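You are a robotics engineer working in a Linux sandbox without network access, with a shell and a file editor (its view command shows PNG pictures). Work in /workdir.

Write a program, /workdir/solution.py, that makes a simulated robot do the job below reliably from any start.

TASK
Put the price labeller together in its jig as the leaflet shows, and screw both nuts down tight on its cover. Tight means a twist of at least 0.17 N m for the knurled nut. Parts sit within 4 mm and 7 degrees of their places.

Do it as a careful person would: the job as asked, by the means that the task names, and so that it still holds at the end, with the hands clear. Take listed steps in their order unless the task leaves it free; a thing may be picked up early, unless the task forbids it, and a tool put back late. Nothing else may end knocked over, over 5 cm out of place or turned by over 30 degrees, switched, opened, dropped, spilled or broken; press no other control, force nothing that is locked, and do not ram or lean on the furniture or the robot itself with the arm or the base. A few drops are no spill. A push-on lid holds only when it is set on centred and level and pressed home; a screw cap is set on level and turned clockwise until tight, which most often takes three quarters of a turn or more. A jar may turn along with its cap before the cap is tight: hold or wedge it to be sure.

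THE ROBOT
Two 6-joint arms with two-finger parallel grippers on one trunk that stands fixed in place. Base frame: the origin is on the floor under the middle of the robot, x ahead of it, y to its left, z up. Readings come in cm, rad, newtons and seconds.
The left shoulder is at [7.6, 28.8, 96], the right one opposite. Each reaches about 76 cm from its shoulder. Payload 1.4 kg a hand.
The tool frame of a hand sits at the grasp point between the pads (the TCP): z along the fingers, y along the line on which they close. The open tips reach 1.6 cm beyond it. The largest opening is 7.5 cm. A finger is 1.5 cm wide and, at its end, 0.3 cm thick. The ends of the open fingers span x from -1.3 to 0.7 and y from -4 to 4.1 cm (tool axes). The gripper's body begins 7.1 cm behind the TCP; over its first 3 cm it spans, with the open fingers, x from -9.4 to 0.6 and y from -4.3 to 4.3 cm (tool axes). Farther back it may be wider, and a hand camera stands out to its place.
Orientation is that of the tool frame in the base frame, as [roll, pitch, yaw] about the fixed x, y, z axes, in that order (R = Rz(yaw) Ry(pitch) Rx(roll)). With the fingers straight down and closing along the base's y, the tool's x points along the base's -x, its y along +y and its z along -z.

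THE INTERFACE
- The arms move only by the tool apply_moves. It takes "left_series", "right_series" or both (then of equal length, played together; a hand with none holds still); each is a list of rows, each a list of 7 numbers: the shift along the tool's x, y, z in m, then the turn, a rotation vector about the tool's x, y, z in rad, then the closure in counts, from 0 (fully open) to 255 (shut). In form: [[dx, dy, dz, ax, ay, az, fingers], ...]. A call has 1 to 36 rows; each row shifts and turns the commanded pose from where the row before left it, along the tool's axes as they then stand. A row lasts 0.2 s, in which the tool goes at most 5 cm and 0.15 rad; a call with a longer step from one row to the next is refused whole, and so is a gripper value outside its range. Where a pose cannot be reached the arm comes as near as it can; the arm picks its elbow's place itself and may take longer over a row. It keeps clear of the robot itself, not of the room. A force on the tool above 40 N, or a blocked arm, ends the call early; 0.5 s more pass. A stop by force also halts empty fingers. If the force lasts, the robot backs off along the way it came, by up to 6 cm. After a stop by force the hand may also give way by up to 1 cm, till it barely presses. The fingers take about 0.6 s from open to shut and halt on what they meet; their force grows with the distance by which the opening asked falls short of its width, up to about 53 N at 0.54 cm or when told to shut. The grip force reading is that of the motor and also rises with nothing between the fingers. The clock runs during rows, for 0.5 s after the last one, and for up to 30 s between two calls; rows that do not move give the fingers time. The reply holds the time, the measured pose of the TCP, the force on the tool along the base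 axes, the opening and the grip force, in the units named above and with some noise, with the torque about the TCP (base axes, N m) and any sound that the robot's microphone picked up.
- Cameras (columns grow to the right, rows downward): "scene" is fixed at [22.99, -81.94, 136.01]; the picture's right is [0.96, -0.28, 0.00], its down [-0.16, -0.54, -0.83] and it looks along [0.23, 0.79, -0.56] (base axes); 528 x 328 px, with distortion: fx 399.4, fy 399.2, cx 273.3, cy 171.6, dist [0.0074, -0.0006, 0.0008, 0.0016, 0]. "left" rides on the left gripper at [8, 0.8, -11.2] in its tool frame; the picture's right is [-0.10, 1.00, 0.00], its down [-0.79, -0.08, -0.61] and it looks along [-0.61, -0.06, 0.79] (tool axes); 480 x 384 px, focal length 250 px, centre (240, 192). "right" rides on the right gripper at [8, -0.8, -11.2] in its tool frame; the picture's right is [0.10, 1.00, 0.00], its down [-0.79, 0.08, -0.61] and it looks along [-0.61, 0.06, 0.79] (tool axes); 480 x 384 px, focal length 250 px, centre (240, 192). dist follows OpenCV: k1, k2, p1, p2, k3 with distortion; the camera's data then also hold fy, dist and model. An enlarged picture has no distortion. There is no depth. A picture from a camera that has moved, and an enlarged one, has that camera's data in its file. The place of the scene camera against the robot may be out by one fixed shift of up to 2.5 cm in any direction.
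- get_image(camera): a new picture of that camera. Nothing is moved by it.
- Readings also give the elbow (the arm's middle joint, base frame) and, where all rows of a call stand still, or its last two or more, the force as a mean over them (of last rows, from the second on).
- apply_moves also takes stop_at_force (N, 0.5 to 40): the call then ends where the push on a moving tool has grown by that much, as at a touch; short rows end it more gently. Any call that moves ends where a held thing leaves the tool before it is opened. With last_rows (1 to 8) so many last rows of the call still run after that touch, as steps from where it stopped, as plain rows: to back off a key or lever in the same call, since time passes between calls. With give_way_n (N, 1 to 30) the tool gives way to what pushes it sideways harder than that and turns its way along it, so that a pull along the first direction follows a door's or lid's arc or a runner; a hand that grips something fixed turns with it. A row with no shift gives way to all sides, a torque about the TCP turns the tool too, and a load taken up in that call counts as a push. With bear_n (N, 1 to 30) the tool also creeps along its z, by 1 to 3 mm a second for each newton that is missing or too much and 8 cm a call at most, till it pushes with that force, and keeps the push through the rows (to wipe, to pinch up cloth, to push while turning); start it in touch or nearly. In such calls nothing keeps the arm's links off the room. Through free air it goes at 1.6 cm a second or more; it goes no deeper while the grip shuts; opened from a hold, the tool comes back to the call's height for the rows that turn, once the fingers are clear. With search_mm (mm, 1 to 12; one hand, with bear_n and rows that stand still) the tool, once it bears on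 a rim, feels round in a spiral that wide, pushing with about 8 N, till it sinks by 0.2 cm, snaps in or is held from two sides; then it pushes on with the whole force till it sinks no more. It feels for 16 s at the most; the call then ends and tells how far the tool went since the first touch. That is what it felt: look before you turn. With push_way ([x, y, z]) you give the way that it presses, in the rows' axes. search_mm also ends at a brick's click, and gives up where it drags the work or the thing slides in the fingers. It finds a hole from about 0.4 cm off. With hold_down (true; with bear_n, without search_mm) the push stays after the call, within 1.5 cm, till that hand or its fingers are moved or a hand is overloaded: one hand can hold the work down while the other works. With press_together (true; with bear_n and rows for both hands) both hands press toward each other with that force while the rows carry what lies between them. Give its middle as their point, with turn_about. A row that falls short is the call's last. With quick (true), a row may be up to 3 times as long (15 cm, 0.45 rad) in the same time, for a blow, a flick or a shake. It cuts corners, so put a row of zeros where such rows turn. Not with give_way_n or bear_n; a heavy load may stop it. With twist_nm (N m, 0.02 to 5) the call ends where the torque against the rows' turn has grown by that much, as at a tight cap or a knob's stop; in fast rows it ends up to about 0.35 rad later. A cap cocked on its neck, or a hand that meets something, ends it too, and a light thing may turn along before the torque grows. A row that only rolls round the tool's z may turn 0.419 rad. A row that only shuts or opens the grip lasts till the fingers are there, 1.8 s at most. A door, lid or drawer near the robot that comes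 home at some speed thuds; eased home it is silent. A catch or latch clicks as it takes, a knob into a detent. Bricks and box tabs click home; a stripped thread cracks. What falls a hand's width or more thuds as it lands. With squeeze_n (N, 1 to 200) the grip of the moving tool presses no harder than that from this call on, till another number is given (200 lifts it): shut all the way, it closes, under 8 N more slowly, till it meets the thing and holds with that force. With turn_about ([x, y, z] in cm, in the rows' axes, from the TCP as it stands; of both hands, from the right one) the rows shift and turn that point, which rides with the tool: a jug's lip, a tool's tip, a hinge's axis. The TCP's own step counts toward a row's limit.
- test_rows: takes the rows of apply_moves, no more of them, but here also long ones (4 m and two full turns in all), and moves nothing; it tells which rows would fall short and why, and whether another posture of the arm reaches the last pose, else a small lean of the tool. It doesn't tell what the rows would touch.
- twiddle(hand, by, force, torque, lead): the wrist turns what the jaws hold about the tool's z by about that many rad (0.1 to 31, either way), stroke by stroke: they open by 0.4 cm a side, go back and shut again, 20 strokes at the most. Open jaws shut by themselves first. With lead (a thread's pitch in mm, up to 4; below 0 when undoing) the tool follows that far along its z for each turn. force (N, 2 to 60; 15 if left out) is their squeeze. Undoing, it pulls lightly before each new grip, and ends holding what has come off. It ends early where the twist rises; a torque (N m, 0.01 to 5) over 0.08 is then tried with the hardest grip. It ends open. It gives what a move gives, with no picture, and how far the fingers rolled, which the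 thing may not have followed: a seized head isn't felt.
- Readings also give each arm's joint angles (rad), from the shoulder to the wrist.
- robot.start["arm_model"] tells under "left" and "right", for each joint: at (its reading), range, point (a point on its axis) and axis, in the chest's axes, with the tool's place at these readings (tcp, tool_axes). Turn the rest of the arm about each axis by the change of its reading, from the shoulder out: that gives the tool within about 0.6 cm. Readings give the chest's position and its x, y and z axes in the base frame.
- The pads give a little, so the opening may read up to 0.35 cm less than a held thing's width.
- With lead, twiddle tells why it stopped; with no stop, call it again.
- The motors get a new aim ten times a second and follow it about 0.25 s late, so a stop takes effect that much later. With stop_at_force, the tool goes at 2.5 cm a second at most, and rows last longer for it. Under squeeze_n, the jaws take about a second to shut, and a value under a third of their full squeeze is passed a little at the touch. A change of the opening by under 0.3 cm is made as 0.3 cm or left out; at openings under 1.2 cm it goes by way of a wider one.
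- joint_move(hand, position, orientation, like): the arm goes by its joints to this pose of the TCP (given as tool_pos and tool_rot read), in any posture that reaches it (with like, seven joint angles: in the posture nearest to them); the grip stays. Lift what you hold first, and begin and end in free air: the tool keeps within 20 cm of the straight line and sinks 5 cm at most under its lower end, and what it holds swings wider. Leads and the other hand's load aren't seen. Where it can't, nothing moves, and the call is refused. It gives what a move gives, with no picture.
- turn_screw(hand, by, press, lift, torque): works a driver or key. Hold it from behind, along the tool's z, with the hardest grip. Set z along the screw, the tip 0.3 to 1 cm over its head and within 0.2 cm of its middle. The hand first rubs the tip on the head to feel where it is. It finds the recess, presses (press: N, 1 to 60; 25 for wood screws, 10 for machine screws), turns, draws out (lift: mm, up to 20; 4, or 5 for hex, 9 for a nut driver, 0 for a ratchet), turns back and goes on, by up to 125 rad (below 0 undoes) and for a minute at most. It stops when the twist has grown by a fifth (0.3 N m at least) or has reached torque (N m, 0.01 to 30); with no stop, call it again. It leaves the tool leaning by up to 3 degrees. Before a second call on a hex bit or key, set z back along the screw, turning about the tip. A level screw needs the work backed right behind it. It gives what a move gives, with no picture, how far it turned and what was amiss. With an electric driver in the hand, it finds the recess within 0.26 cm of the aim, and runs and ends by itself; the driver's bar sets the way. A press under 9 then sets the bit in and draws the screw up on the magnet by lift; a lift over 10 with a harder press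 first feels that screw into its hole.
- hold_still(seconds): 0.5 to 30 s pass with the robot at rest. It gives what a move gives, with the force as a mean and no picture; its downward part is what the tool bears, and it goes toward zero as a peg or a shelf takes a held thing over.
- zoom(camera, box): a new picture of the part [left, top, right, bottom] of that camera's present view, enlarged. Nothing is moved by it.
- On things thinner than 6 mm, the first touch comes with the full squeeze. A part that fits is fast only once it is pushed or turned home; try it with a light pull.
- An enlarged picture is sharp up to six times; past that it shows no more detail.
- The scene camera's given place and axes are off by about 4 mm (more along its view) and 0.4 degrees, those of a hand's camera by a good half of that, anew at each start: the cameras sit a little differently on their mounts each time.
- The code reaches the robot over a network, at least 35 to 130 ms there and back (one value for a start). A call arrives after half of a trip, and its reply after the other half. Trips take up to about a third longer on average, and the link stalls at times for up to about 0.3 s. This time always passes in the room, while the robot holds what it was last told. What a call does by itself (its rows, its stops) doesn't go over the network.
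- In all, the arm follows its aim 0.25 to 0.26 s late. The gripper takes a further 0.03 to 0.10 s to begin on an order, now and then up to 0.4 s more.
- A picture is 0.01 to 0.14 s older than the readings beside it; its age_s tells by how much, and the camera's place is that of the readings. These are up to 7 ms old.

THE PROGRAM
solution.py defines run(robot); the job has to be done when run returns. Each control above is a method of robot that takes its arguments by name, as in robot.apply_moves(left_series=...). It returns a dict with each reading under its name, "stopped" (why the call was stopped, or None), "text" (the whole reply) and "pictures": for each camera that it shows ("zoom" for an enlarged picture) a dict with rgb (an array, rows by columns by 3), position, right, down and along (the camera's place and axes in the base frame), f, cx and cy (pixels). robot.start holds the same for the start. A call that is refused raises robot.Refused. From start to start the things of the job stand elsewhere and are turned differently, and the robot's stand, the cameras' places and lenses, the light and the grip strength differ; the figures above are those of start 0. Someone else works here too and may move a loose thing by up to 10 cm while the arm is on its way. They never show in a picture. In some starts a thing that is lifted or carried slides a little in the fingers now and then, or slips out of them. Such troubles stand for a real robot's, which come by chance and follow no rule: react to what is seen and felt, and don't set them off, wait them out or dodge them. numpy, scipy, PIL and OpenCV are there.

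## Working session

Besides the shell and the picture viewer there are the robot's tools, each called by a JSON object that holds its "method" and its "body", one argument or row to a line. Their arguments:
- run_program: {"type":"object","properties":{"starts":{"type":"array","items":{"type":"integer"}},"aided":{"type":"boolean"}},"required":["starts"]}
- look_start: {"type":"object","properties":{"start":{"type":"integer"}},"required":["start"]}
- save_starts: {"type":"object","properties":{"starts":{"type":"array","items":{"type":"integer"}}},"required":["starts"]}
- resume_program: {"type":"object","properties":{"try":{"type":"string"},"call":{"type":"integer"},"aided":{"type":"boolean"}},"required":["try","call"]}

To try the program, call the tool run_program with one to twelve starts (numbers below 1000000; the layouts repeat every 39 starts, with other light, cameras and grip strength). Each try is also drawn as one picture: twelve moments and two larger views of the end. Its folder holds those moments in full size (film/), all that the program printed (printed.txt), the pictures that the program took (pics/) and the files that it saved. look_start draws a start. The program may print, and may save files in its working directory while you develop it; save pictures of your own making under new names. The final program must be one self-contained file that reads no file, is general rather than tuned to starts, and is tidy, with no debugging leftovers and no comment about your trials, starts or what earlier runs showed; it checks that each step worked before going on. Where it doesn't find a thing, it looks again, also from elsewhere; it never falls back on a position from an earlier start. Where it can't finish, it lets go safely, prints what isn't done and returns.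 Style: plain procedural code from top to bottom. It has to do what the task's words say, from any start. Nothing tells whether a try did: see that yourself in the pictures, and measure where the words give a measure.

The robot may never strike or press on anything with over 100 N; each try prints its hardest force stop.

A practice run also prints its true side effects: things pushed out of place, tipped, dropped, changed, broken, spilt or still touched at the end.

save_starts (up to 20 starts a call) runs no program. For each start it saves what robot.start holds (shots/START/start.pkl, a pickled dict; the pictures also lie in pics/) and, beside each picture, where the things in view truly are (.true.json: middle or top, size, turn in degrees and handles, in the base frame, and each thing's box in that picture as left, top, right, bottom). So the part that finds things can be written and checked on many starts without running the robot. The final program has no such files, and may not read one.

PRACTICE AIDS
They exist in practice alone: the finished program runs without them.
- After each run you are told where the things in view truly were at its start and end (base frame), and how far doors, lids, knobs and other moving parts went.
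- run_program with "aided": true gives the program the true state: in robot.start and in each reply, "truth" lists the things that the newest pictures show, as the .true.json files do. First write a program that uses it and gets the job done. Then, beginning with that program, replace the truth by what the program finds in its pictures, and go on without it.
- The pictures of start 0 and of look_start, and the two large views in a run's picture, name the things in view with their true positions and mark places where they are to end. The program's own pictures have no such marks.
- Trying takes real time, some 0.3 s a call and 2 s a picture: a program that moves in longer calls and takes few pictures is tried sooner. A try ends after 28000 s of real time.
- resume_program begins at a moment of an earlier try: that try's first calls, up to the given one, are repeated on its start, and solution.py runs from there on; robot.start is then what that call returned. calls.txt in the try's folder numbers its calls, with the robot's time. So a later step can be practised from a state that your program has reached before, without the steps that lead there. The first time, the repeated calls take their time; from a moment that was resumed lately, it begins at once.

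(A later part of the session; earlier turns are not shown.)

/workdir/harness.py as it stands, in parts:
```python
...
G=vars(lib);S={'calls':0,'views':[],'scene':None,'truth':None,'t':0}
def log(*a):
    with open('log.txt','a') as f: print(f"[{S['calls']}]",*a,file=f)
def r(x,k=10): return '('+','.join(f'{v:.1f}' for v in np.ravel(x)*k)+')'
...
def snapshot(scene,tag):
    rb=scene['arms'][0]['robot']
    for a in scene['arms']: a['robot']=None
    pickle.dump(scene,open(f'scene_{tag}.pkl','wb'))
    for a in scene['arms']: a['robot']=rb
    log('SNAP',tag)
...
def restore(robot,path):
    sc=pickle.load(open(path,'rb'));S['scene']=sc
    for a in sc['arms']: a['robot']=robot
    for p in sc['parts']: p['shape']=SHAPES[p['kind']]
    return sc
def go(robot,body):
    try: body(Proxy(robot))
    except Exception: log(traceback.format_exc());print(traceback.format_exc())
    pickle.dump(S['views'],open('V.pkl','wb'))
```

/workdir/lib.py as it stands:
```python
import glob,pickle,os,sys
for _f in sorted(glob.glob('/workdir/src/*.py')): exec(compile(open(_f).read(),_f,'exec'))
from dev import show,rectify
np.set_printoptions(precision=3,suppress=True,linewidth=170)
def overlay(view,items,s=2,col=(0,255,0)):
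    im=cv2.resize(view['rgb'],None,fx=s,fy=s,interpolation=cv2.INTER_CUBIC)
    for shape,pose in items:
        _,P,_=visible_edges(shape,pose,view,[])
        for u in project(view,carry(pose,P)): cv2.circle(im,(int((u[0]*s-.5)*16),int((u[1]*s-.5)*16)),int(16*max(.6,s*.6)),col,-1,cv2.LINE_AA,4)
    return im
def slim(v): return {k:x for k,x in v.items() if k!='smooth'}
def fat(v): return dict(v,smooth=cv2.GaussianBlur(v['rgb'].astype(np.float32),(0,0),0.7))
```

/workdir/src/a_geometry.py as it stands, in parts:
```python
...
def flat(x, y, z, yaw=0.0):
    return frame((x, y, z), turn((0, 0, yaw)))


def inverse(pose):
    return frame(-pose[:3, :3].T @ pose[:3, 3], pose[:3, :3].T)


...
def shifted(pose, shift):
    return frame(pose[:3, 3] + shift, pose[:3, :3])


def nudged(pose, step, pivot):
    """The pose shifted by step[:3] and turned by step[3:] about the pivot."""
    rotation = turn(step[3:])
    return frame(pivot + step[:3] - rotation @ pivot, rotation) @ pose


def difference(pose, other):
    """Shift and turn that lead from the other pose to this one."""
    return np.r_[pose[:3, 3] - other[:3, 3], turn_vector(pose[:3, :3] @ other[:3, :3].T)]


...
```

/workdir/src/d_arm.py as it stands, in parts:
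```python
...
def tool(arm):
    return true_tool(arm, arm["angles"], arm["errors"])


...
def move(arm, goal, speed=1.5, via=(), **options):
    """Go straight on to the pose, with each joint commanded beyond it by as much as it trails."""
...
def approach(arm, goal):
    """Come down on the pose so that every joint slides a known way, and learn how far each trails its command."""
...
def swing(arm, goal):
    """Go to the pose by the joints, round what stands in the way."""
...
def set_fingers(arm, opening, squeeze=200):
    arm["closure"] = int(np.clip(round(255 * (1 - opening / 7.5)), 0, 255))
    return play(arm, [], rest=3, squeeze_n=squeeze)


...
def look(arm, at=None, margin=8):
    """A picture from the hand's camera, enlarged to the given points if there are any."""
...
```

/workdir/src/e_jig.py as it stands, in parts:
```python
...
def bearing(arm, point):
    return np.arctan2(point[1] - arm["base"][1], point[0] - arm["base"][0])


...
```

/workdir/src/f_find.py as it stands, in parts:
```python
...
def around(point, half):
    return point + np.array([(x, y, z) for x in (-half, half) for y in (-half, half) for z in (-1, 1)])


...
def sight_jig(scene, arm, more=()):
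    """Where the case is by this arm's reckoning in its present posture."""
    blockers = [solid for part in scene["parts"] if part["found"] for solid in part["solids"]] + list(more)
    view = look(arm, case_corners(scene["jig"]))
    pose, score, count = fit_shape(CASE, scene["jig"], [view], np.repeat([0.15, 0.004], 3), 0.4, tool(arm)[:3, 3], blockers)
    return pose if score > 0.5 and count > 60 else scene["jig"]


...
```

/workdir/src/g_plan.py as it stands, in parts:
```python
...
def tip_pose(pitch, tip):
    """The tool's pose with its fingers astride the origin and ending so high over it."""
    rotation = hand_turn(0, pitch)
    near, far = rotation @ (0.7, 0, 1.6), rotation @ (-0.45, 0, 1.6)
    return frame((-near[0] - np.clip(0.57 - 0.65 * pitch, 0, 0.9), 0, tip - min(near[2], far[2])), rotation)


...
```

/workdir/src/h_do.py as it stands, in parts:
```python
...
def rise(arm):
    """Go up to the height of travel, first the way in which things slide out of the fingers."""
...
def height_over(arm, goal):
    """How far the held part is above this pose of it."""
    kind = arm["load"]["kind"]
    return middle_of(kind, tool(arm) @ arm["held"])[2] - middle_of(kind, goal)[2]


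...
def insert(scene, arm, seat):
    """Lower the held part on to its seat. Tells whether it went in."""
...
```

```bash
cd /workdir; cat runs/015_start3/log.txt; cat runs/015_start3/printed.txt; python vv.py -s 0.9 -n 15:3:10,23,26,28,35,48
```

```text
[0] PLAN nut right cost 1.3 pitch 7 open 3.6 seat q (0.2,0.9,1.4,0.7,0.0,0.0) (0.3,1.0,1.1,1.1,-0.1,-1.5)
[3]     approach (0.2,0.2,0.3) rot (-0.8,-2.8,0.4)
[4]    sight nut 0.97 (0.3,1.1,-0.3) deg(-0.0,0.2,-0.0)
[5]     approach (-1.1,0.0,-2.3) rot (2.4,3.5,2.9)
[6]     approach (-0.2,-0.1,0.5) rot (0.0,4.8,2.7)
[8]     move z9.3 (-0.0,-0.1,-2.4) F (0.2,-0.3,-1.5) w2.30
[8]   pick nut True w 2.30/2.36
[9]    sight nut 1.00 (-1.8,0.1,-1.7) deg(0.0,-0.0,-0.0)
[11]     approach (-1.5,-1.1,-4.4) rot (0.5,7.4,4.0)
[12]    sight nut 0.97 (0.0,-0.0,-0.1) deg(-0.0,0.1,0.0)
[13]    jig 0.98 n118 (-0.4,1.8,-0.6) mrad(-0.2,-0.2,2.2)
[14]     approach (1.7,0.8,3.5) rot (1.7,-5.8,-4.5)
[15]    sight nut 0.99 (0.1,-0.0,-0.1) deg(-0.0,0.1,0.0)
[16]    jig 0.97 n93 (0.0,2.0,-0.4) mrad(0.1,-0.8,1.5)
[17]     approach (-0.2,-0.3,-0.4) rot (-2.9,0.2,-0.5)
[18]     move z7.0 (-1.4,1.1,-0.7) F (1.3,-0.5,0.4) w2.30
[18] h 1.0 0.93
[19]     move z6.8 (-0.7,-0.2,0.5) F (-1.3,-0.5,1.0) w2.30
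[19] h 0.8 0.85
[20]     move z6.6 (-0.9,0.6,2.3) F (0.2,0.0,1.4) w2.30
[20] h 0.6 0.83
[21]     move z6.4 (0.3,0.3,2.3) F (1.8,0.8,2.0) w2.27
[21] h 0.4 0.63
[22]     move z6.2 (0.2,0.5,4.1) F (-1.1,-0.8,1.0) w2.27
[22] h 0.2 0.61
[23]     move z6.0 (0.2,0.6,6.0) F (-0.6,-0.1,2.0) w2.27
[23] h 0 0.60
[24] TRUTH on [([52.6, -14.2, 79.6], -75.0, 0), ([41.3, -23.8, 75.2], -64.0, 42)]
[24] SNAP n
[25]     move z6.4 (0.0,0.7,3.2) F (-2.0,-1.2,-1.1) w2.27
[26]     move z6.4 (0.6,1.3,3.2) F (3.7,0.2,1.5) w2.23
[26]    roll -0.4 h 0.67 tq (-80.0,90.0,50.0) lag (0.4,-7.9,1.7) True
[27]     move z6.4 (0.4,0.0,2.8) F (-0.5,-0.1,-0.3) w2.23
[27]    roll -0.8 h 0.63 tq (-90.0,-130.0,70.0) lag (1.4,-2.8,283.7) False
[28] TRUTH turned [([52.6, -14.2, 79.6], -102.0, 0), ([41.3, -23.8, 75.2], -64.0, 42)]
[30] TRUTH open [([52.6, -14.2, 79.6], -102.0, 0), ([41.3, -23.8, 75.2], -64.0, 42)]
[31]     move z6.4 (1.9,-1.2,1.5) F (2.6,-0.1,-0.8) w3.24
[31]    roll 0.8 h 0.51 tq (-20.0,0.0,-10.0) lag (6.9,-8.6,275.0) True
[32] w 2.3
[33]     move z6.4 (1.1,-3.0,2.1) F (4.5,1.3,0.9) w2.30
[33]    roll 0 h 0.56 tq (40.0,70.0,30.0) lag (-2.8,-5.0,279.4) True
[34]     move z6.4 (-1.3,-1.6,1.7) F (3.1,0.6,0.4) w2.30
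[34]    roll -0.8 h 0.52 tq (-50.0,90.0,50.0) lag (4.0,-1.6,281.4) False
[36] TRUTH stroke [([52.5, -14.2, 79.6], 167.0, 0), ([41.3, -23.8, 75.2], -64.0, 42)]
[37]     move z6.4 (1.2,-0.7,2.6) F (-1.4,-0.6,1.1) w3.20
[37]    roll 0.8 h 0.61 tq (-10.0,10.0,0.0) lag (9.8,-5.4,271.1) True
[38] w 2.23
[39]     move z6.4 (1.5,-4.4,3.1) F (1.8,0.9,1.2) w2.23
[39]    roll 0 h 0.66 tq (40.0,-70.0,80.0) lag (-8.5,-2.3,282.8) True
[40]     move z6.4 (-1.2,-3.8,2.9) F (1.8,-0.6,0.2) w2.23
[40]    roll -0.8 h 0.64 tq (-10.0,20.0,30.0) lag (-2.3,1.6,281.4) False
[42] TRUTH stroke [([52.5, -14.2, 79.5], 77.0, 0), ([41.3, -23.8, 75.2], -64.0, 42)]
[43]     move z6.4 (1.1,-1.6,3.0) F (-3.3,-0.2,0.2) w3.24
[43]    roll 0.8 h 0.65 tq (-40.0,0.0,-40.0) lag (7.5,-6.7,274.9) True
[44] w 2.3
[45]     move z6.4 (0.3,-3.3,1.4) F (3.2,0.7,0.2) w2.30
[45]    roll 0 h 0.49 tq (20.0,20.0,40.0) lag (-3.8,-5.5,276.4) True
[46]     move z6.4 (-1.8,-2.0,1.4) F (-1.3,-0.2,-0.2) w2.30
[46]    roll -0.8 h 0.49 tq (-10.0,-120.0,30.0) lag (1.1,2.5,280.1) False
[48] TRUTH stroke [([52.5, -14.2, 79.5], -15.0, 0), ([41.3, -23.8, 75.2], -64.0, 42)]
[49]     move z9.3 (-0.3,-0.9,1.6) F (-3.8,-1.5,-0.5) w3.20
```

View /tmp/a.png

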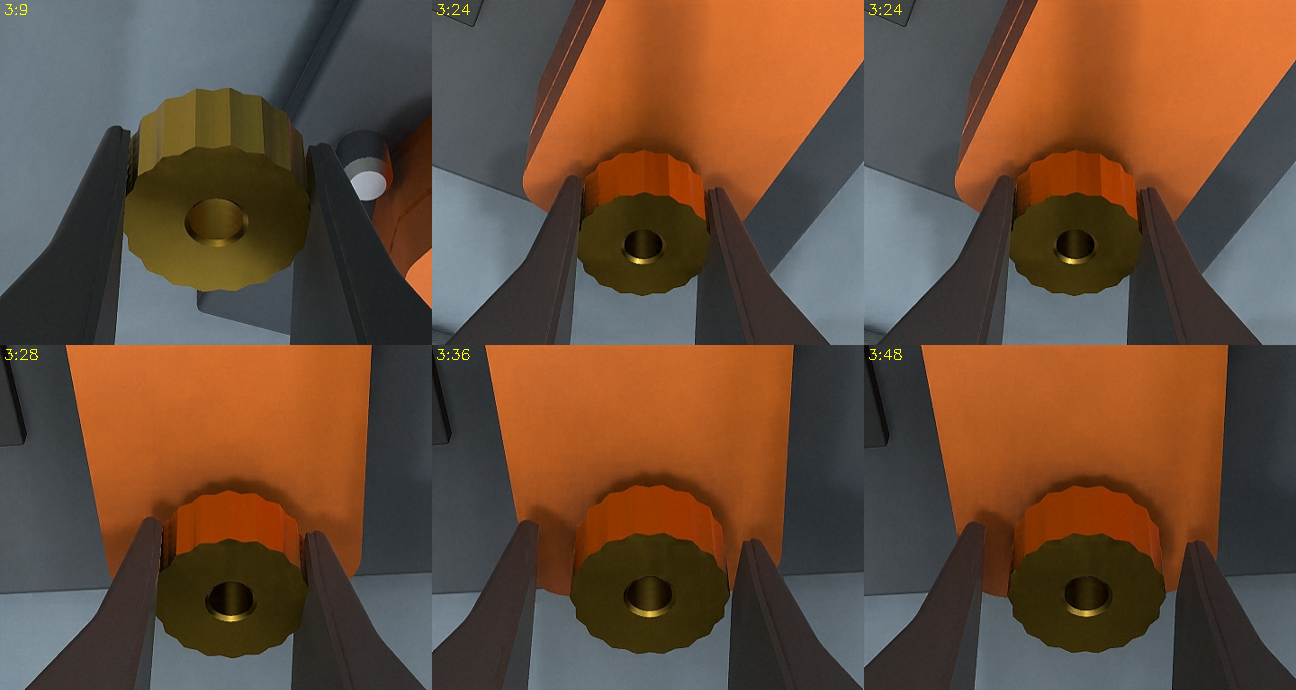

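```bash
cd /workdir; sed -n '382,410p' runs/015_start3/calls.txt | tr '\n' ';'; cat > solution.py <<'E'
import sys; sys.path.insert(0,'/workdir')
from harness import *
def tr(tag):
    t=[(x['centre'],x['yaw'],x['tilt']) for x in S['truth'] if 'nut' in x['name']];log('TRUTH',tag,t[0]);return t[0]
def body(robot):
    sc=restore(robot,'/workdir/runs/015_start3/scene_n.pkl')
    arm=sc['arms'][1];goal=sc['goal'];part=arm['load']
    centre=goal[:3,3];aimed=goal@inverse(arm['held'])
    def at(a,h): return nudged(shifted(aimed,h*UP),np.r_[0,0,0,0,0,a],centre)
    def roll(f,a,b,tag='',**k):
        st=G['move'](arm,f(b),2.0,via=[f(x) for x in np.linspace(a,b,12)[1:-1]],**k)
        if tag: log('   roll',tag,f'{b:.2f}','tq',r(arm['torque'],1000),'lag',r(difference(tool(arm),arm['goal'])[3:],1000),st)
    lib.move(arm,at(0,.4),.5)
    roll(lambda a:at(a,.4),0,-.4,'first')
    lib.move(arm,at(-.4,1.4),.5);log('pulled',height_over(arm,goal));lib.look(arm,around(goal[:3,3],2));tr('pulled')
    lib.move(arm,at(-.4,.6),.5)
    set_fingers(arm,3.6);arm['load']=None
    b=bearing(arm,centre);h=.7
    def hold(y): return flat(*(centre+h*UP),b+y)@tip_pose(np.radians(30),.4)
    lib.move(arm,shifted(arm['goal'],2.5*UP));swing(arm,shifted(hold(1.3),2.5*UP));lib.approach(arm,hold(1.3));lib.approach(arm,hold(1.3))
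    last=None;sq=12
    for k in range(26):
        set_fingers(arm,0,sq);log('w',arm['width'],'sq',sq,S['last']['right_finger_force'])
        roll(hold,1.3,-1.3,'on');set_fingers(arm,3.6);h=max(0,h-.1*2.6/6.28)
        v=lib.look(arm,around(goal[:3,3],2));y=tr(k)[1]
        if last is not None:
            d=(last-y)%360;log('turned',d)
            if d<100 or d>300:
                if sq==12: snapshot(sc,'t')
                sq={12:16,16:22,22:30,30:40,40:200,200:0}[sq]
                if not sq: break
        last=y
        roll(hold,-1.3,1.3)
    rise(arm)
def run(robot): go(robot,body)
E
```

```text
382 620.7 s zoom;383 620.8 s zoom;384 623.1 s apply_moves;385 625.5 s apply_moves;386 628.0 s apply_moves;387 628.1 s zoom;388 629.9 s apply_moves;389 631.7 s apply_moves;390 633.8 s apply_moves;391 636.2 s apply_moves;392 636.3 s zoom;393 639.9 s apply_moves;394 641.7 s apply_moves;395 641.8 s zoom;396 641.8 s zoom;397 643.6 s apply_moves;398 643.7 s zoom;399 643.8 s zoom;400 645.6 s apply_moves;401 646.8 s apply_moves;402 648.0 s apply_moves;403 649.1 s apply_moves;404 650.8 s apply_moves;405 652.0 s apply_moves;406 653.1 s apply_moves;407 653.2 s zoom;408 654.4 s apply_moves;409 656.6 s apply_moves;410 657.9 s apply_moves;
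```

{"method": "resume_program", "body": {
  "try": "015_start3",
  "call": 407,
  "aided": true
}}

```text
start 3: the program ran to its end; ended at 962 s after 110 calls; force stops 0; side effects: none; picture: runs/016_start3/film.png
truly, at the start (base frame, cm): label roll middle [38.6, 16.1, 75.9], turned 85.0 degrees; feed wheel middle [69.0, 29.5, 75.0], turned -59.0 degrees; ink roller middle [43.9, 19.3, 75.8], turned 87.0 degrees; print head middle [50.8, 22.9, 75.9], turned -167.0 degrees; return spring middle [35.4, 28.8, 75.4], turned 59.0 degrees; squeeze lever middle [29.3, 30.8, 75.0], turned 100.0 degrees; labeller cover middle [47.7, -36.7, 76.1], turned 180.0 degrees; knurled nut middle [49.5, -20.7, 74.6], turned 2.0 degrees; knurled nut middle [41.3, -23.8, 75.2], turned -64.0 degrees; labeller parts board middle [48.5, 26.0, 75.2], turned -90.0 degrees; labeller jig middle [51.0, -4.0, 75.2], turned -90.0 degrees; labeller case middle [51.2, -3.9, 77.3], turned -90.0 degrees; cover board middle [47.6, -34.5, 74.8], turned -93.0 degrees
truly, at the end (base frame, cm): squeeze lever middle [47.4, -8.8, 76.7], turned -90.0 degrees; labeller cover middle [51.1, -4.1, 78.4], turned -91.0 degrees; knurled nut middle [52.5, -14.3, 79.0], turned -99.0 degrees; knurled nut middle [41.3, -23.8, 75.2], turned -64.0 degrees; labeller jig middle [51.0, -4.0, 75.2], turned -90.0 degrees; labeller case middle [51.2, -4.0, 77.3], turned -90.0 degrees; cover board middle [47.6, -34.5, 74.8], turned -93.0 degrees; labeller leaflet middle [78.7, -7.8, 87.3], turned -93.0 degrees; labeller parts board middle [48.5, 26.0, 75.2], turned -90.0 degrees; bleach ticket middle [53.6, 57.2, 77.1], turned -90.0 degrees; cistern block box middle [61.0, -53.5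, 78.1], turned -86.0 degrees; toilet cleaner ticket middle [58.4, 57.2, 77.1], turned -90.0 degrees; cistern block box middle [70.0, -53.0, 78.1], turned -96.0 degrees; bathroom cleaner ticket middle [53.6, 66.8, 77.1], turned -90.0 degrees; ticket board middle [56.0, 62.0, 75.0], turned -90.0 degrees
```

```bash
cd /workdir; cat runs/016_start3/log.txt | sed 's/TRUTH//'; cat runs/016_start3/printed.txt
```

```text
[1]     move z6.4 (-0.3,0.8,2.9) F (-1.3,-0.4,-1.4) w2.27
[2]     move z6.4 (0.3,1.3,2.5) F (2.1,-0.3,0.9) w2.23
[2]    roll first -0.40 tq (-10.0,50.0,70.0) lag (-1.4,-5.7,4.5) None
[3]     move z7.4 (-0.5,0.8,-2.3) F (6.8,1.9,-2.9) w2.23
[3] pulled 1.1728371844616419
[4]  pulled ([52.5, -14.2, 80.0], -95.0, 1)
[5]     move z6.6 (-0.3,1.2,0.5) F (3.1,0.4,1.2) w2.23
[7]     move z9.1 (0.0,1.9,1.5) F (0.3,-0.4,-0.8) w3.53
[9]     approach (-0.9,0.2,1.0) rot (-0.1,1.5,-1.3)
[10]     approach (-0.0,-0.1,-1.1) rot (0.3,-4.4,0.2)
[11] w 2.3 sq 12 12.2
[12]     move z7.0 (-0.2,-0.8,-3.1) F (2.6,0.7,-2.3) w2.27
[12]    roll on -1.30 tq (30.0,30.0,30.0) lag (-4.4,7.5,2.4) None
[14]  0 ([52.5, -14.2, 79.5], 118.0, 0)
[15]     move z7.0 (1.7,-0.5,0.5) F (-7.7,-1.0,0.2) w3.56
[16] w 2.3 sq 12 14.2
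[17]     move z7.0 (0.9,-2.0,-0.3) F (-2.2,-2.0,0.1) w2.27
[17]    roll on -1.30 tq (0.0,0.0,40.0) lag (-7.4,-0.5,4.6) None
[19]  1 ([52.5, -14.2, 79.5], -28.0, 0)
[19] turned 146.0
[20]     move z7.0 (0.8,0.4,-0.3) F (-2.0,0.3,0.2) w3.56
[21] w 2.3 sq 12 13.0
[22]     move z7.0 (0.6,-3.1,-1.5) F (-2.5,-3.2,-0.5) w2.30
[22]    roll on -1.30 tq (-20.0,-40.0,30.0) lag (-9.5,6.3,-1.5) None
[24]  2 ([52.5, -14.2, 79.5], -175.0, 0)
[24] turned 147.0
[25]     move z6.9 (0.4,-0.6,0.3) F (-2.9,-0.2,0.5) w3.60
[26] w 2.34 sq 12 12.2
[27]     move z6.9 (0.5,-2.3,-1.4) F (-2.3,-2.5,0.6) w2.30
[27]    roll on -1.30 tq (70.0,-50.0,20.0) lag (-9.6,6.2,-2.5) None
[29]  3 ([52.5, -14.2, 79.4], 37.0, 0)
[29] turned 148.0
[30]     move z6.9 (0.6,0.1,1.0) F (-3.1,-0.5,0.1) w3.64
[31] w 2.34 sq 12 10.8
[32]     move z6.9 (0.8,-3.1,0.1) F (-1.9,-2.4,-0.6) w2.34
[32]    roll on -1.30 tq (30.0,-40.0,20.0) lag (-9.3,0.3,-1.4) None
[34]  4 ([52.5, -14.2, 79.4], -112.0, 0)
[34] turned 149.0
[35]     move z6.8 (0.7,-0.5,-0.6) F (-2.7,0.1,-0.1) w3.64
[36] w 2.3 sq 12 9.5
[37]     move z6.8 (0.6,-2.2,-1.5) F (-2.5,-1.9,0.4) w2.30
[37]    roll on -1.30 tq (20.0,0.0,40.0) lag (-6.5,7.1,-2.0) None
[39]  5 ([52.5, -14.2, 79.3], 99.0, 0)
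[39] turned 149.0
[40]     move z6.8 (1.2,-0.6,0.5) F (-7.0,-0.3,0.0) w3.64
[41] w 2.27 sq 12 12.3
[42]     move z6.8 (0.4,-1.8,-0.4) F (-2.2,-2.1,0.0) w2.27
[42]    roll on -1.30 tq (30.0,30.0,50.0) lag (-8.8,-2.4,0.2) None
[44]  6 ([52.5, -14.2, 79.3], -51.0, 0)
[44] turned 150.0
[45]     move z6.8 (1.0,-0.3,0.4) F (-3.6,0.7,0.6) w3.56
[46] w 2.23 sq 12 13.9
[47]     move z6.8 (0.2,-1.8,-0.0) F (-1.7,-2.6,0.0) w2.23
[47]    roll on -1.30 tq (0.0,80.0,50.0) lag (-5.5,-0.4,-3.9) None
[49]  7 ([52.5, -14.2, 79.3], 161.0, 0)
[49] turned 148.0
[50]     move z6.7 (0.7,0.3,0.7) F (-2.6,-0.3,0.8) w3.64
[51] w 2.27 sq 12 8.6
[52]     move z6.7 (1.1,-2.9,-0.7) F (-1.4,-1.6,0.9) w2.23
[52]    roll on -1.30 tq (-20.0,-10.0,10.0) lag (-12.8,-2.0,-8.2) None
[54]  8 ([52.5, -14.2, 79.2], 15.0, 0)
[54] turned 146.0
[55]     move z6.7 (0.6,-0.8,-0.5) F (-3.1,-0.2,0.5) w3.53
[56] w 2.27 sq 12 13.2
[57]     move z6.7 (0.7,-2.4,-0.8) F (-2.3,-2.2,0.2) w2.23
[57]    roll on -1.30 tq (-20.0,40.0,10.0) lag (-9.7,-1.0,-3.8) None
[59]  9 ([52.5, -14.2, 79.2], -129.0, 0)
[59] turned 144.0
[60]     move z6.6 (-1.1,-1.1,0.5) F (-2.6,-0.3,0.3) w3.53
[61] w 2.27 sq 12 13.2
[62]     move z6.6 (0.0,-2.0,0.1) F (-1.2,-2.7,-0.4) w2.23
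[62]    roll on -1.30 tq (70.0,30.0,30.0) lag (-10.2,-0.3,-3.3) None
[64]  10 ([52.5, -14.2, 79.1], 87.0, 0)
[64] turned 144.0
[65]     move z6.6 (-1.0,-0.1,-0.1) F (-2.4,-0.5,-0.2) w3.53
[66] w 2.23 sq 12 13.7
[67]     move z6.6 (0.9,-3.1,0.5) F (-1.8,-2.2,-0.3) w2.23
[67]    roll on -1.30 tq (60.0,-30.0,30.0) lag (-8.5,0.8,-5.4) None
[69]  11 ([52.5, -14.2, 79.1], -58.0, 0)
[69] turned 145.0
[70]     move z6.5 (-0.8,-0.2,0.8) F (-2.1,0.3,-0.5) w3.64
[71] w 2.3 sq 12 9.9
[72]     move z6.5 (0.9,-3.4,0.8) F (-1.5,-2.4,0.5) w2.23
[72]    roll on -1.30 tq (40.0,-60.0,0.0) lag (-12.9,2.0,-6.3) None
[74]  12 ([52.5, -14.2, 79.1], 158.0, 0)
[74] turned 144.0
[75]     move z6.5 (-0.3,-0.4,1.6) F (-2.0,0.1,-0.4) w3.53
[76] w 2.27 sq 12 13.3
[77]     move z6.5 (0.7,-3.4,0.1) F (-1.3,-1.9,-0.6) w2.23
[77]    roll on -1.30 tq (40.0,20.0,30.0) lag (-11.3,5.0,-9.4) None
[79]  13 ([52.5, -14.2, 79.0], 14.0, 0)
[79] turned 144.0
[80]     move z6.5 (-1.2,-0.1,0.6) F (2.6,0.9,0.1) w3.53
[81] w 2.27 sq 12 13.2
[82]     move z6.5 (4.0,-8.1,2.6) F (-1.2,-1.9,-0.2) w1.91
[82]    roll on -1.30 tq (60.0,-60.0,0.0) lag (-27.7,-18.2,-20.0) None
[84]  14 ([52.5, -14.2, 79.0], -78.0, 0)
[84] turned 92.0
[84] SNAP t
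[85]     move z6.4 (-0.8,0.3,1.5) F (-2.5,-0.9,0.4) w3.60
[86] w 2.3 sq 16 10.6
[87] STOPPED apply_moves stopped in row 13 (right hand): the held thing left the tool; the commanded pose is now the measured one
[87]     move z6.4 (8.1,-1.8,8.4) F (-0.7,-0.8,-0.9) w0.07
[87]    roll on -1.30 tq (50.0,-100.0,60.0) lag (0.0,0.0,0.0) stopped in row 13 (right hand): the held thing left the tool; the commanded pose is now the measured one
[89]  15 ([52.5, -14.3, 79.0], -78.0, 0)
[89] turned 0.0
[90]     move z6.4 (0.4,0.2,0.4) F (-2.4,-1.1,-0.4) w3.56
[91] w 2.27 sq 22 22.3
[92] STOPPED apply_moves stopped in row 18 (right hand): the held thing left the tool; the commanded pose is now the measured one
[92]     move z6.4 (10.0,-4.8,6.9) F (0.9,-1.6,1.6) w0.00
[92]    roll on -1.30 tq (40.0,20.0,60.0) lag (0.0,0.0,0.0) stopped in row 18 (right hand): the held thing left the tool; the commanded pose is now the measured one
[94]  16 ([52.5, -14.2, 79.0], -80.0, 0)
[94] turned 2.0
[95]     move z6.3 (1.0,-0.1,-0.8) F (-6.7,-0.5,0.8) w3.60
[96] w 2.23 sq 30 25.9
[97] STOPPED apply_moves stopped in row 13 (right hand): the held thing left the tool; the commanded pose is now the measured one
[97]     move z6.3 (10.1,-1.7,6.5) F (-3.3,-1.7,0.5) w0.07
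[97]    roll on -1.30 tq (70.0,-30.0,-30.0) lag (0.0,0.0,0.0) stopped in row 13 (right hand): the held thing left the tool; the commanded pose is now the measured one
[99]  17 ([52.5, -14.3, 79.0], -83.0, 0)
[99] turned 3.0
[100]     move z6.3 (-3.7,-1.7,-1.6) F (-3.4,-0.3,0.8) w3.56
[101] w 2.2 sq 40 36.0
[102] STOPPED apply_moves stopped in row 13 (right hand): the held thing left the tool; the commanded pose is now the measured one
[102]     move z6.3 (9.4,-1.7,7.2) F (2.0,0.1,0.8) w0.00
[102]    roll on -1.30 tq (20.0,-20.0,10.0) lag (0.0,0.0,0.0) stopped in row 13 (right hand): the held thing left the tool; the commanded pose is now the measured one
[104]  18 ([52.5, -14.3, 79.0], -89.0, 0)
[104] turned 6.0
[105]     move z6.3 (-0.4,-0.4,-0.8) F (-3.2,0.0,1.0) w3.60
[106] w 2.2 sq 200 57.1
[107] STOPPED apply_moves stopped in row 9 (right hand): the held thing left the tool; the commanded pose is now the measured one
[107]     move z6.3 (6.1,1.5,6.3) F (-0.7,-0.2,0.2) w0.00
[107]    roll on -1.30 tq (20.0,-30.0,50.0) lag (0.0,0.0,0.0) stopped in row 9 (right hand): the held thing left the tool; the commanded pose is now the measured one
[109]  19 ([52.5, -14.3, 79.0], -99.0, 0)
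[109] turned 10.0
[110]     move z9.5 (-0.7,1.8,-1.5) F (-0.5,-0.1,-0.6) w3.60
```

```bash
cd /workdir; cat > solution.py <<'E'
import sys; sys.path.insert(0,'/workdir')
from harness import *
def tr(tag):
    t=[(x['centre'],x['yaw'],x['tilt']) for x in S['truth'] if 'nut' in x['name']];return t[0]
def body(robot):
    sc=restore(robot,'/workdir/runs/016_start3/scene_t.pkl')
    arm=sc['arms'][1];goal=sc['goal']
    centre=goal[:3,3]+.1*UP
    def roll(f,a,b,tag='',**k):
        st=G['move'](arm,f(b),2.0,via=[f(x) for x in np.linspace(a,b,12)[1:-1]],**k)
        if tag:
            lib.look(arm,around(goal[:3,3],2))
            log('   roll',tag,f'{b:.2f}','tq',r(arm['torque'],1000),'lag',r(difference(tool(arm),arm['goal'])[3:],1000),st,tr(''))
    b=bearing(arm,centre);h=0
    def hold(y): return flat(*(centre+h*UP),b+y)@tip_pose(np.radians(30),.3)
    roll(hold,-1.3,.5);roll(hold,.5,.3,'open')
    lib.sight_jig(sc,arm)
    set_fingers(arm,0,200);log('w',arm['width'],'sq',S['last']['right_finger_force'])
    y=.3
    for k in range(14):
        roll(hold,y,y-.04,'on');y-=.04
        if arm['width']<1: break
    set_fingers(arm,3.6)
    rise(arm)
def run(robot): go(robot,body)
E
sed -n '489,493p' runs/016_start3/calls.txt
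```

```text
489 892.5 s apply_moves
490 893.8 s apply_moves
491 893.9 s zoom
492 899.7 s apply_moves
493 901.9 s apply_moves
```

{"method": "resume_program", "body": {
  "try": "016_start3",
  "call": 491,
  "aided": true
}}

```text
start 3: the program ran to its end; ended at 923 s after 35 calls; force stops 0; side effects: none; picture: runs/017_start3/film.png
truly, at the start (base frame, cm): label roll middle [38.6, 16.1, 75.9], turned 85.0 degrees; feed wheel middle [69.0, 29.5, 75.0], turned -59.0 degrees; ink roller middle [43.9, 19.3, 75.8], turned 87.0 degrees; print head middle [50.8, 22.9, 75.9], turned -167.0 degrees; return spring middle [35.4, 28.8, 75.4], turned 59.0 degrees; squeeze lever middle [29.3, 30.8, 75.0], turned 100.0 degrees; labeller cover middle [47.7, -36.7, 76.1], turned 180.0 degrees; knurled nut middle [49.5, -20.7, 74.6], turned 2.0 degrees; knurled nut middle [41.3, -23.8, 75.2], turned -64.0 degrees; labeller parts board middle [48.5, 26.0, 75.2], turned -90.0 degrees; labeller jig middle [51.0, -4.0, 75.2], turned -90.0 degrees; labeller case middle [51.2, -3.9, 77.3], turned -90.0 degrees; cover board middle [47.6, -34.5, 74.8], turned -93.0 degrees
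truly, at the end (base frame, cm): squeeze lever middle [47.4, -8.7, 76.7], turned -89.0 degrees; labeller cover middle [51.1, -4.0, 78.4], turned -91.0 degrees; knurled nut middle [52.5, -14.2, 79.0], turned -97.0 degrees; knurled nut middle [41.3, -23.8, 75.2], turned -64.0 degrees; labeller jig middle [51.0, -4.0, 75.2], turned -90.0 degrees; labeller case middle [51.2, -3.9, 77.3], turned -90.0 degrees; cover board middle [47.6, -34.5, 74.8], turned -93.0 degrees; labeller leaflet middle [78.7, -7.8, 87.3], turned -93.0 degrees; labeller parts board middle [48.5, 26.0, 75.2], turned -90.0 degrees; bleach ticket middle [53.6, 57.2, 77.1], turned -90.0 degrees; cistern block box middle [61.0, -53.5, 78.1], turned -86.0 degrees; toilet cleaner ticket middle [58.4, 57.2, 77.1], turned -90.0 degrees; cistern block box middle [70.0, -53.0, 78.1], turned -96.0 degrees; bathroom cleaner ticket middle [53.6, 66.8, 77.1], turned -90.0 degrees; ticket board middle [56.0, 62.0, 75.0], turned -90.0 degrees
```

```bash
cd /workdir; cat runs/017_start3/log.txt | sed 's/TRUTH//'; cat runs/017_start3/printed.txt; python vv.py -s 0.7 -n 17:3:3,7,13,19,25,31
```

```text
[1]     move z6.3 (-1.0,1.3,1.0) F (-1.8,0.0,0.3) w3.60
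[2]     move z6.3 (-1.4,-0.3,-0.6) F (1.1,-0.4,-0.6) w3.60
[3]    roll open 0.30 tq (0.0,40.0,60.0) lag (-3.7,9.7,-7.9) None ([52.5, -14.2, 79.0], -78.0, 0)
[4]    jig 0.71 n362 (-0.2,1.9,0.1) mrad(0.4,1.0,2.2)
[5] w 2.2 sq 56.6
[6]     move z6.3 (-1.8,-0.3,-0.6) F (2.7,0.2,-0.2) w2.20
[7]    roll on 0.26 tq (20.0,10.0,100.0) lag (0.0,7.4,2.6) None ([52.5, -14.2, 79.0], -78.0, 0)
[8]     move z6.3 (-1.7,-0.3,-0.4) F (4.0,0.8,0.3) w2.20
[9]    roll on 0.22 tq (30.0,90.0,180.0) lag (-3.5,7.6,5.6) None ([52.5, -14.2, 79.0], -78.0, 0)
[10]     move z6.3 (-1.7,-0.3,-0.7) F (2.2,-0.5,0.1) w2.20
[11]    roll on 0.18 tq (10.0,10.0,240.0) lag (-3.1,6.8,14.1) None ([52.5, -14.2, 79.0], -78.0, 0)
[12]     move z6.3 (-1.7,-0.4,-0.6) F (2.4,-0.3,0.8) w2.20
[13]    roll on 0.14 tq (-30.0,40.0,260.0) lag (-3.2,6.7,21.7) None ([52.5, -14.2, 79.0], -80.0, 0)
[14]     move z6.3 (-1.5,-0.4,-0.7) F (-0.1,-1.8,-0.5) w2.20
[15]    roll on 0.10 tq (90.0,-10.0,320.0) lag (-3.9,5.2,19.7) None ([52.5, -14.2, 79.0], -82.0, 0)
[16]     move z6.3 (-1.5,-0.4,-0.7) F (2.2,-0.9,-0.6) w2.20
[17]    roll on 0.06 tq (50.0,90.0,340.0) lag (-4.5,3.9,26.8) None ([52.5, -14.2, 79.0], -84.0, 0)
[18]     move z6.3 (-1.4,-0.3,-0.7) F (1.1,-1.1,-0.3) w2.20
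[19]    roll on 0.02 tq (80.0,40.0,390.0) lag (-6.4,5.3,28.8) None ([52.5, -14.2, 79.0], -86.0, 0)
[20]     move z6.3 (-1.8,-0.4,-0.6) F (2.5,-1.8,-0.5) w2.20
[21]    roll on -0.02 tq (10.0,120.0,360.0) lag (-7.4,4.9,31.8) None ([52.5, -14.2, 79.0], -87.0, 0)
[22]     move z6.3 (-1.7,-0.4,-0.7) F (0.7,-1.4,0.9) w2.20
[23]    roll on -0.06 tq (90.0,30.0,460.0) lag (-8.6,4.5,33.9) None ([52.5, -14.2, 79.0], -89.0, 0)
[24]     move z6.3 (-1.8,-0.4,-0.7) F (1.8,-0.8,0.6) w2.20
[25]    roll on -0.10 tq (100.0,50.0,450.0) lag (-11.1,2.8,36.9) None ([52.5, -14.2, 79.0], -91.0, 0)
[26]     move z6.3 (-1.9,-0.5,-0.7) F (-1.0,-1.2,0.6) w2.20
[27]    roll on -0.14 tq (40.0,10.0,480.0) lag (-10.9,4.9,42.9) None ([52.5, -14.2, 79.0], -92.0, 0)
[28]     move z6.3 (-1.7,-0.4,-0.5) F (0.1,-1.8,0.7) w2.20
[29]    roll on -0.18 tq (10.0,0.0,570.0) lag (-9.8,3.0,51.0) None ([52.5, -14.2, 79.0], -94.0, 0)
[30]     move z6.3 (-1.8,-0.4,-0.5) F (-1.8,-1.9,0.4) w2.20
[31]    roll on -0.22 tq (0.0,90.0,560.0) lag (-12.7,1.4,48.0) None ([52.5, -14.2, 79.0], -95.0, 0)
[32]     move z6.3 (-1.9,-0.4,-0.4) F (0.3,-1.0,-0.2) w2.20
[33]    roll on -0.26 tq (-80.0,30.0,580.0) lag (-13.8,1.3,55.1) None ([52.5, -14.2, 79.0], -97.0, 0)
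[35]     move z9.3 (-0.8,1.3,-0.6) F (0.5,0.4,-0.1) w3.60
```

```bash
cd /workdir
ls runs | tail -8; for s in 0 3 8; do echo == $s; awk '/PLAN spring/{p=1} /DONE spring|FAILED spring/{if(p){print;exit}} p' runs/014_start$s/log.txt | head -62 | cut -c1-110; done
```

```text
013_start8
014_start0
014_start3
014_start4
014_start8
015_start3
016_start3
017_start3
== 0
[292] PLAN spring right cost 2.0 pitch 14 open 2.4 seat q (0.9,0.9,1.4,0.6,-0.2,-0.8) (0.3,1.0,1.2,0.7,0.2,1.3
[295]     approach (-0.3,-1.6,-0.9) rot (-1.0,2.6,1.5)
[296]    sight spring 0.62 (-1.8,1.8,-0.5) deg(-0.0,0.1,0.6)
[297]     approach (-1.4,-0.9,0.1) rot (-3.5,1.5,-0.0)
[298]     approach (0.1,0.5,0.4) rot (-0.3,-1.2,0.7)
[300]     move z9.3 (-0.7,0.8,1.0) F (-0.1,-0.9,-2.0) w1.14
[300]   pick spring True w 1.14/1.20
[301]    sight spring 0.86 (-1.2,-0.1,-0.7) deg(-0.0,0.4,-0.1)
[303]     approach (-1.2,-0.1,0.6) rot (-0.8,1.0,5.8)
[304]    sight spring 1.00 (-0.1,0.0,0.2) deg(-0.0,4.8,-0.0)
[305]    jig 0.87 n585 (-0.8,0.6,-0.6) mrad(0.9,-1.7,-3.3)
[306]     approach (-0.3,1.0,-1.4) rot (-4.7,1.5,-5.4)
[307]    sight spring 1.00 (-1.6,-0.0,-0.8) deg(-0.1,1.3,-0.2)
[308]    jig 0.89 n576 (-1.0,2.0,-0.6) mrad(0.1,-2.1,-3.1)
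[309]     approach (-1.0,0.6,-2.1) rot (-4.9,2.9,1.9)
[310]    sight spring 1.00 (0.3,-0.1,0.6) deg(-0.1,3.3,-0.2)
[311]    jig 0.89 n573 (-1.0,1.6,-0.1) mrad(0.3,-2.0,-2.4)
[312]     approach (-0.3,1.0,1.2) rot (0.2,-3.0,1.6)
[313]     move z4.0 (0.1,0.0,4.9) F (-1.2,0.8,2.0) w1.14
[313]   insert True
[315]     move z6.0 (0.0,-0.6,0.3) F (2.4,-0.4,0.0) w1.83
[316]     move z9.3 (1.1,0.6,1.0) F (0.0,0.6,-0.3) w1.83
[320]    jig 0.93 n1078 (-1.4,2.1,-0.5) mrad(0.5,-0.8,-1.7)
[323]    jig 0.93 n691 (0.2,1.3,0.8) mrad(1.8,-1.5,-2.7)
[323]   identify spring 0.93 (1.3,-5.6,3.6) y176 T1
[323] PLAN spring right cost 2.4 pitch 13 open 2.4 seat q (0.3,1.0,1.2,0.7,0.2,1.2) (0.3,1.0,1.2,0.7,0.2,1.3)
[326]     approach (0.2,0.1,1.2) rot (-1.4,-0.3,3.9)
[327]    sight spring 0.50 (2.6,-0.5,-0.6) deg(-0.3,0.1,5.5)
[328]     approach (-1.1,1.3,-0.4) rot (-1.7,5.9,2.2)
[329]     approach (-0.2,0.2,0.1) rot (-0.4,-0.6,1.6)
[331]     move z9.3 (0.1,1.3,-1.4) F (-0.7,0.1,-0.9) w1.14
[331]   pick spring True w 1.14/1.20
[332]    sight spring 1.00 (-0.8,-0.1,-0.3) deg(0.0,5.3,0.0)
[334]     approach (-1.3,1.5,0.0) rot (-6.1,1.7,2.9)
[335]    sight spring 0.94 (-0.1,-0.1,0.3) deg(-0.1,5.5,-0.1)
[336]    jig 0.90 n616 (-1.2,1.3,-0.8) mrad(-0.4,-0.7,-2.5)
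[337]     approach (0.8,-1.2,0.5) rot (-1.0,-0.9,2.6)
[338]    sight spring 0.95 (0.3,0.1,0.2) deg(-0.1,-0.9,-0.1)
[339]    jig 0.86 n622 (-0.6,1.1,-0.4) mrad(-0.2,-2.0,-3.5)
[340]     approach (0.1,-1.2,0.2) rot (3.4,-1.6,1.0)
[341]    sight spring 0.91 (-0.4,-0.0,-0.1) deg(-0.1,1.2,-0.2)
[342]    jig 0.82 n619 (-0.7,1.4,-0.0) mrad(0.1,-2.1,-2.0)
[343]     approach (-1.3,0.5,-1.5) rot (-3.3,3.1,3.6)
[344]     move z4.1 (0.1,0.5,7.0) F (-1.2,-0.6,3.9) w1.14
[345]     feel (0.7,-0.3,7.2)
[346]     move z6.4 (-0.3,1.2,0.2) F (-0.9,0.1,-0.3) w1.11
[347]     approach (-0.4,0.1,0.4) rot (4.2,0.9,1.5)
[348]    sight spring 0.97 (-1.5,-0.0,-0.8) deg(-0.1,0.8,-0.1)
[349]    jig 0.90 n668 (0.3,0.4,-0.3) mrad(-1.1,1.5,-0.0)
[350]     approach (0.1,0.1,0.1) rot (0.6,0.2,-0.6)
[351]    sight spring 0.88 (0.4,0.1,0.4) deg(-0.0,3.1,-0.0)
[352]    jig 0.90 n621 (0.1,1.6,-0.4) mrad(-0.6,1.8,2.6)
[353]     approach (-1.0,1.1,1.1) rot (-6.1,0.8,-3.7)
[354]    sight spring 0.91 (-0.8,0.0,-0.3) deg(-0.0,2.9,-0.1)
[355]    jig 0.88 n664 (-0.0,1.0,-0.1) mrad(-0.4,2.0,1.7)
[356]     approach (-0.2,-0.3,-0.2) rot (0.0,2.1,-4.9)
[357]     move z3.9 (-0.6,-0.5,10.1) F (-3.0,-1.3,3.8) w1.11
[358]     feel (-0.3,-0.8,9.9)
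[359]     move z6.2 (0.6,0.5,0.1) F (0.8,0.2,-0.5) w1.11
[360]     approach (1.0,-0.7,1.0) rot (1.4,-1.2,6.3)
[361]    sight spring 1.00 (-1.1,-0.1,-0.6) deg(-0.1,-0.5,-0.1)
[362]    jig 0.87 n679 (0.3,0.9,-0.3) mrad(0.1,0.7,2.9)
== 3
[280] PLAN spring left cost 2.8 pitch 21 open 2.4 seat q (-0.1,0.4,2.3,0.3,0.4,1.2) (-0.8,1.1,0.9,0.5,0.0,-0.8
[284]     approach (-1.8,1.1,-1.7) rot (3.9,4.9,2.1)
[285]    sight spring 0.83 (0.2,0.5,-0.2) deg(-0.2,0.1,1.4)
[286]     approach (0.6,-0.1,0.2) rot (1.6,-5.0,-4.4)
[287]     approach (-0.3,0.9,-0.1) rot (0.5,3.5,0.7)
[289]     move z9.3 (1.5,0.2,2.7) F (-1.4,0.4,-0.6) w1.12
[289]   pick spring True w 1.12/1.20
[290]    sight spring 0.92 (0.1,-0.1,-0.0) deg(-0.0,3.5,-0.1)
[292]     approach (-0.5,1.8,-1.7) rot (3.1,1.3,0.3)
[293]    sight spring 0.89 (-0.6,0.1,-0.3) deg(0.1,3.9,0.2)
[294]    jig 0.91 n513 (-0.3,-0.8,0.4) mrad(0.5,0.5,-0.8)
[295]     approach (-1.2,-0.8,-1.1) rot (0.6,1.6,-3.3)
[296]    sight spring 0.83 (-1.1,-0.0,-0.6) deg(0.1,4.2,0.1)
[297]    jig 0.91 n488 (-0.2,-0.7,0.2) mrad(0.2,0.2,0.2)
[298]     approach (-0.7,-0.3,1.4) rot (2.1,0.4,1.3)
[299]    sight spring 0.73 (-1.0,0.1,-0.5) deg(0.1,2.9,0.1)
[300]    jig 0.89 n505 (-0.3,-0.9,-0.2) mrad(0.1,1.3,-0.0)
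[301]     approach (0.9,-0.5,1.9) rot (1.4,1.6,-0.4)
[302]     move z3.8 (2.2,-2.1,11.5) F (-1.7,1.7,4.6) w1.12
[303]     feel (1.7,-2.9,10.9)
[304]     move z6.1 (0.8,0.7,-1.8) F (-1.3,1.0,-1.2) w1.12
[305]     approach (0.1,0.0,0.4) rot (-2.2,-4.9,2.0)
[306]    sight spring 0.66 (-0.7,0.1,-0.3) deg(0.0,1.5,0.0)
[307]    jig 0.88 n508 (-0.3,-1.0,0.0) mrad(-0.3,1.7,0.2)
[308]     approach (-0.5,0.7,-1.1) rot (4.4,0.2,-0.9)
[309]    sight spring 0.91 (0.7,-0.0,0.8) deg(0.0,7.6,0.0)
[310]    jig 0.86 n492 (0.1,-0.5,-0.1) mrad(0.5,0.8,1.2)
[311]     approach (-0.6,-2.2,0.3) rot (0.6,-3.5,-3.1)
[312]    sight spring 0.79 (0.0,-0.1,0.0) deg(-0.1,0.3,-0.1)
[313]    jig 0.88 n462 (-0.4,-1.8,0.9) mrad(-1.4,-0.2,-0.7)
[314]     approach (-0.3,-0.7,-0.3) rot (-3.6,1.0,-1.4)
[315]     move z3.8 (-0.2,0.7,5.8) F (-3.0,1.0,2.9) w1.12
[315]   insert True
[317]     move z5.7 (0.9,1.6,-3.5) F (1.8,-0.7,-1.0) w1.84
[318]     move z9.3 (1.9,-0.7,0.2) F (2.6,-3.0,-0.5) w1.84
[322]    jig 0.90 n902 (-0.6,1.4,-0.6) mrad(-0.6,-0.5,1.0)
[325]    jig 0.96 n758 (-0.1,0.6,-0.2) mrad(-1.1,-1.2,-2.6)
[325]   identify spring 0.78 (1.6,-5.5,3.3) y179 T1
[325] DONE spring (-0.4,0.2,1.4) t=532
== 8
[281] PLAN spring left cost 2.7 pitch 35 open 5.2 via (-12.0,14.0,0.7) y140 T23 q (-0.2,1.1,1.1,0.5,0.4,0.6) (
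[285]     approach (-0.3,0.6,-0.8) rot (-0.6,-3.0,3.4)
[286]    sight spring 0.56 (-1.1,-1.2,-0.6) deg(0.1,0.0,7.3)
[287]     approach (0.2,0.6,0.6) rot (-1.3,4.5,-3.5)
[288]     approach (0.0,0.4,0.9) rot (-3.2,-3.1,-0.4)
[290]     move z9.3 (-0.0,0.7,-2.5) F (-0.7,0.5,-1.4) w3.99
[290]   pick spring True w 3.99/4.00
[291]    sight spring 0.79 (-1.6,-0.1,-1.3) deg(-0.1,-11.7,0.1)
[293]     approach (0.3,2.1,-1.4) rot (1.0,-1.6,5.2)
[294]     move z2.0 (-0.1,0.2,0.0) F (-1.1,-0.1,0.2) w3.99
[296]     move z9.3 (1.2,-0.6,1.2) F (1.3,-1.3,-1.0) w4.71
[301]   identify spring 1.00 (-11.7,13.8,0.8) y130 T1
[301] PLAN spring right cost 1.4 pitch 14 open 2.4 seat q (0.9,0.8,1.5,0.5,-0.0,-0.2) (0.4,0.8,1.5,0.7,0.2,1.2
[305]     approach (-1.6,0.2,-0.1) rot (-3.0,-1.3,-2.0)
[306]    sight spring 0.81 (-1.7,0.6,-0.4) deg(-0.1,0.1,4.7)
[307]     approach (0.3,0.7,0.8) rot (3.1,-1.0,1.9)
[308]     approach (-1.1,-1.1,-1.7) rot (-3.6,1.9,3.0)
[309]     approach (0.3,0.6,0.6) rot (2.6,-0.3,3.9)
[311]     move z9.3 (-0.0,-0.1,-0.8) F (0.0,-0.1,-0.7) w1.11
[311]   pick spring True w 1.11/1.20
[312]    sight spring 0.92 (-1.4,-0.0,-0.7) deg(-0.0,2.3,-0.1)
[314]     approach (-1.4,0.8,-0.0) rot (-2.6,-0.7,3.0)
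[315]    sight spring 0.97 (-0.7,-0.0,-0.1) deg(-0.0,5.7,-0.1)
[316]    jig 0.88 n600 (0.2,1.1,-0.1) mrad(-0.7,0.1,-1.1)
[317]     approach (-0.3,-0.3,0.2) rot (0.3,2.1,-3.2)
[318]    sight spring 1.00 (-0.4,-0.0,0.0) deg(-0.1,3.6,-0.1)
[319]    jig 0.88 n597 (0.4,0.5,-0.5) mrad(-0.2,0.1,-2.8)
[320]     approach (-0.5,-0.0,0.1) rot (3.2,0.2,-2.7)
[321]    sight spring 1.00 (-0.2,-0.1,0.1) deg(-0.1,0.5,-0.1)
[322]    jig 0.89 n621 (0.5,0.4,-0.2) mrad(0.3,0.1,-1.6)
[323]     approach (-0.7,0.2,-1.0) rot (1.1,-1.5,0.1)
[324]     move z4.0 (-0.1,0.2,6.7) F (0.1,0.2,5.3) w1.11
[325]     feel (1.0,-0.3,6.7)
[325]   insert True
[327]     move z9.3 (-0.0,0.0,-0.0) F (0.0,-0.6,-1.0) w1.83
[331]    jig 0.85 n912 (0.4,0.5,-0.6) mrad(0.3,-0.8,1.2)
[334]    jig 0.92 n726 (1.6,-1.9,-0.1) mrad(0.8,0.7,-2.7)
[334]   identify spring 0.95 (1.8,-5.6,2.8) y-177 T1
[334] PLAN spring right cost 2.0 pitch 13 open 2.4 seat q (0.4,0.6,1.8,0.4,0.2,1.2) (0.4,0.8,1.5,0.7,0.2,1.2)
[337]     approach (-1.5,-0.1,0.0) rot (-1.7,-3.7,-0.7)
[338]    sight spring 0.56 (0.6,-1.8,-0.4) deg(-0.2,-0.0,0.2)
[339]     approach (-0.4,0.4,-0.6) rot (-0.2,3.2,1.7)
[340]     approach (-0.1,0.0,0.1) rot (-1.0,1.0,-2.7)
[342]     move z9.3 (1.3,0.5,1.7) F (5.4,2.6,-0.8) w1.14
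[342]   pick spring True w 1.14/1.20
[343]    sight spring 0.97 (-4.4,0.1,-3.0) deg(-0.6,23.7,-0.8)
[345]     approach (-1.8,-0.5,-0.4) rot (-2.8,-2.5,1.0)
[346]    sight spring 1.00 (0.5,0.0,0.1) deg(-0.0,-1.9,-0.0)
[347]    jig 0.84 n670 (0.9,0.3,0.0) mrad(1.2,2.6,4.2)
[348]     approach (-0.6,0.9,-1.4) rot (5.0,5.1,0.5)
[349]    sight spring 0.96 (-0.5,0.0,-0.3) deg(-0.0,0.0,-0.0)
[350]    jig 0.84 n627 (0.6,0.8,0.2) mrad(1.2,2.8,4.6)
[351]     approach (-0.4,-0.2,0.2) rot (3.2,3.9,-2.0)
[352]     move z3.6 (0.9,0.1,7.3) F (-0.9,-0.5,4.4) w1.14
[353]     feel (1.4,-0.1,6.1)
[353]   insert True
[355]     move z9.3 (-0.0,0.1,1.0) F (0.2,-0.1,-1.4) w1.86
[359]    jig 0.87 n917 (0.2,0.4,-0.4) mrad(-1.5,-0.3,5.4)
[362]    jig 0.93 n710 (1.6,-1.9,-0.1) mrad(-1.4,1.6,0.1)
[362]   identify spring 0.82 (1.8,-5.5,2.7) y-177 T0
[362] PLAN spring right cost 2.6 pitch 21 open 1.9 seat q (0.3,0.8,1.6,0.7,0.4,1.3) (0.3,0.7,1.6,0.6,0.4,1.2)
[365]     approach (-1.2,0.1,-0.4) rot (0.9,-2.8,3.3)
```

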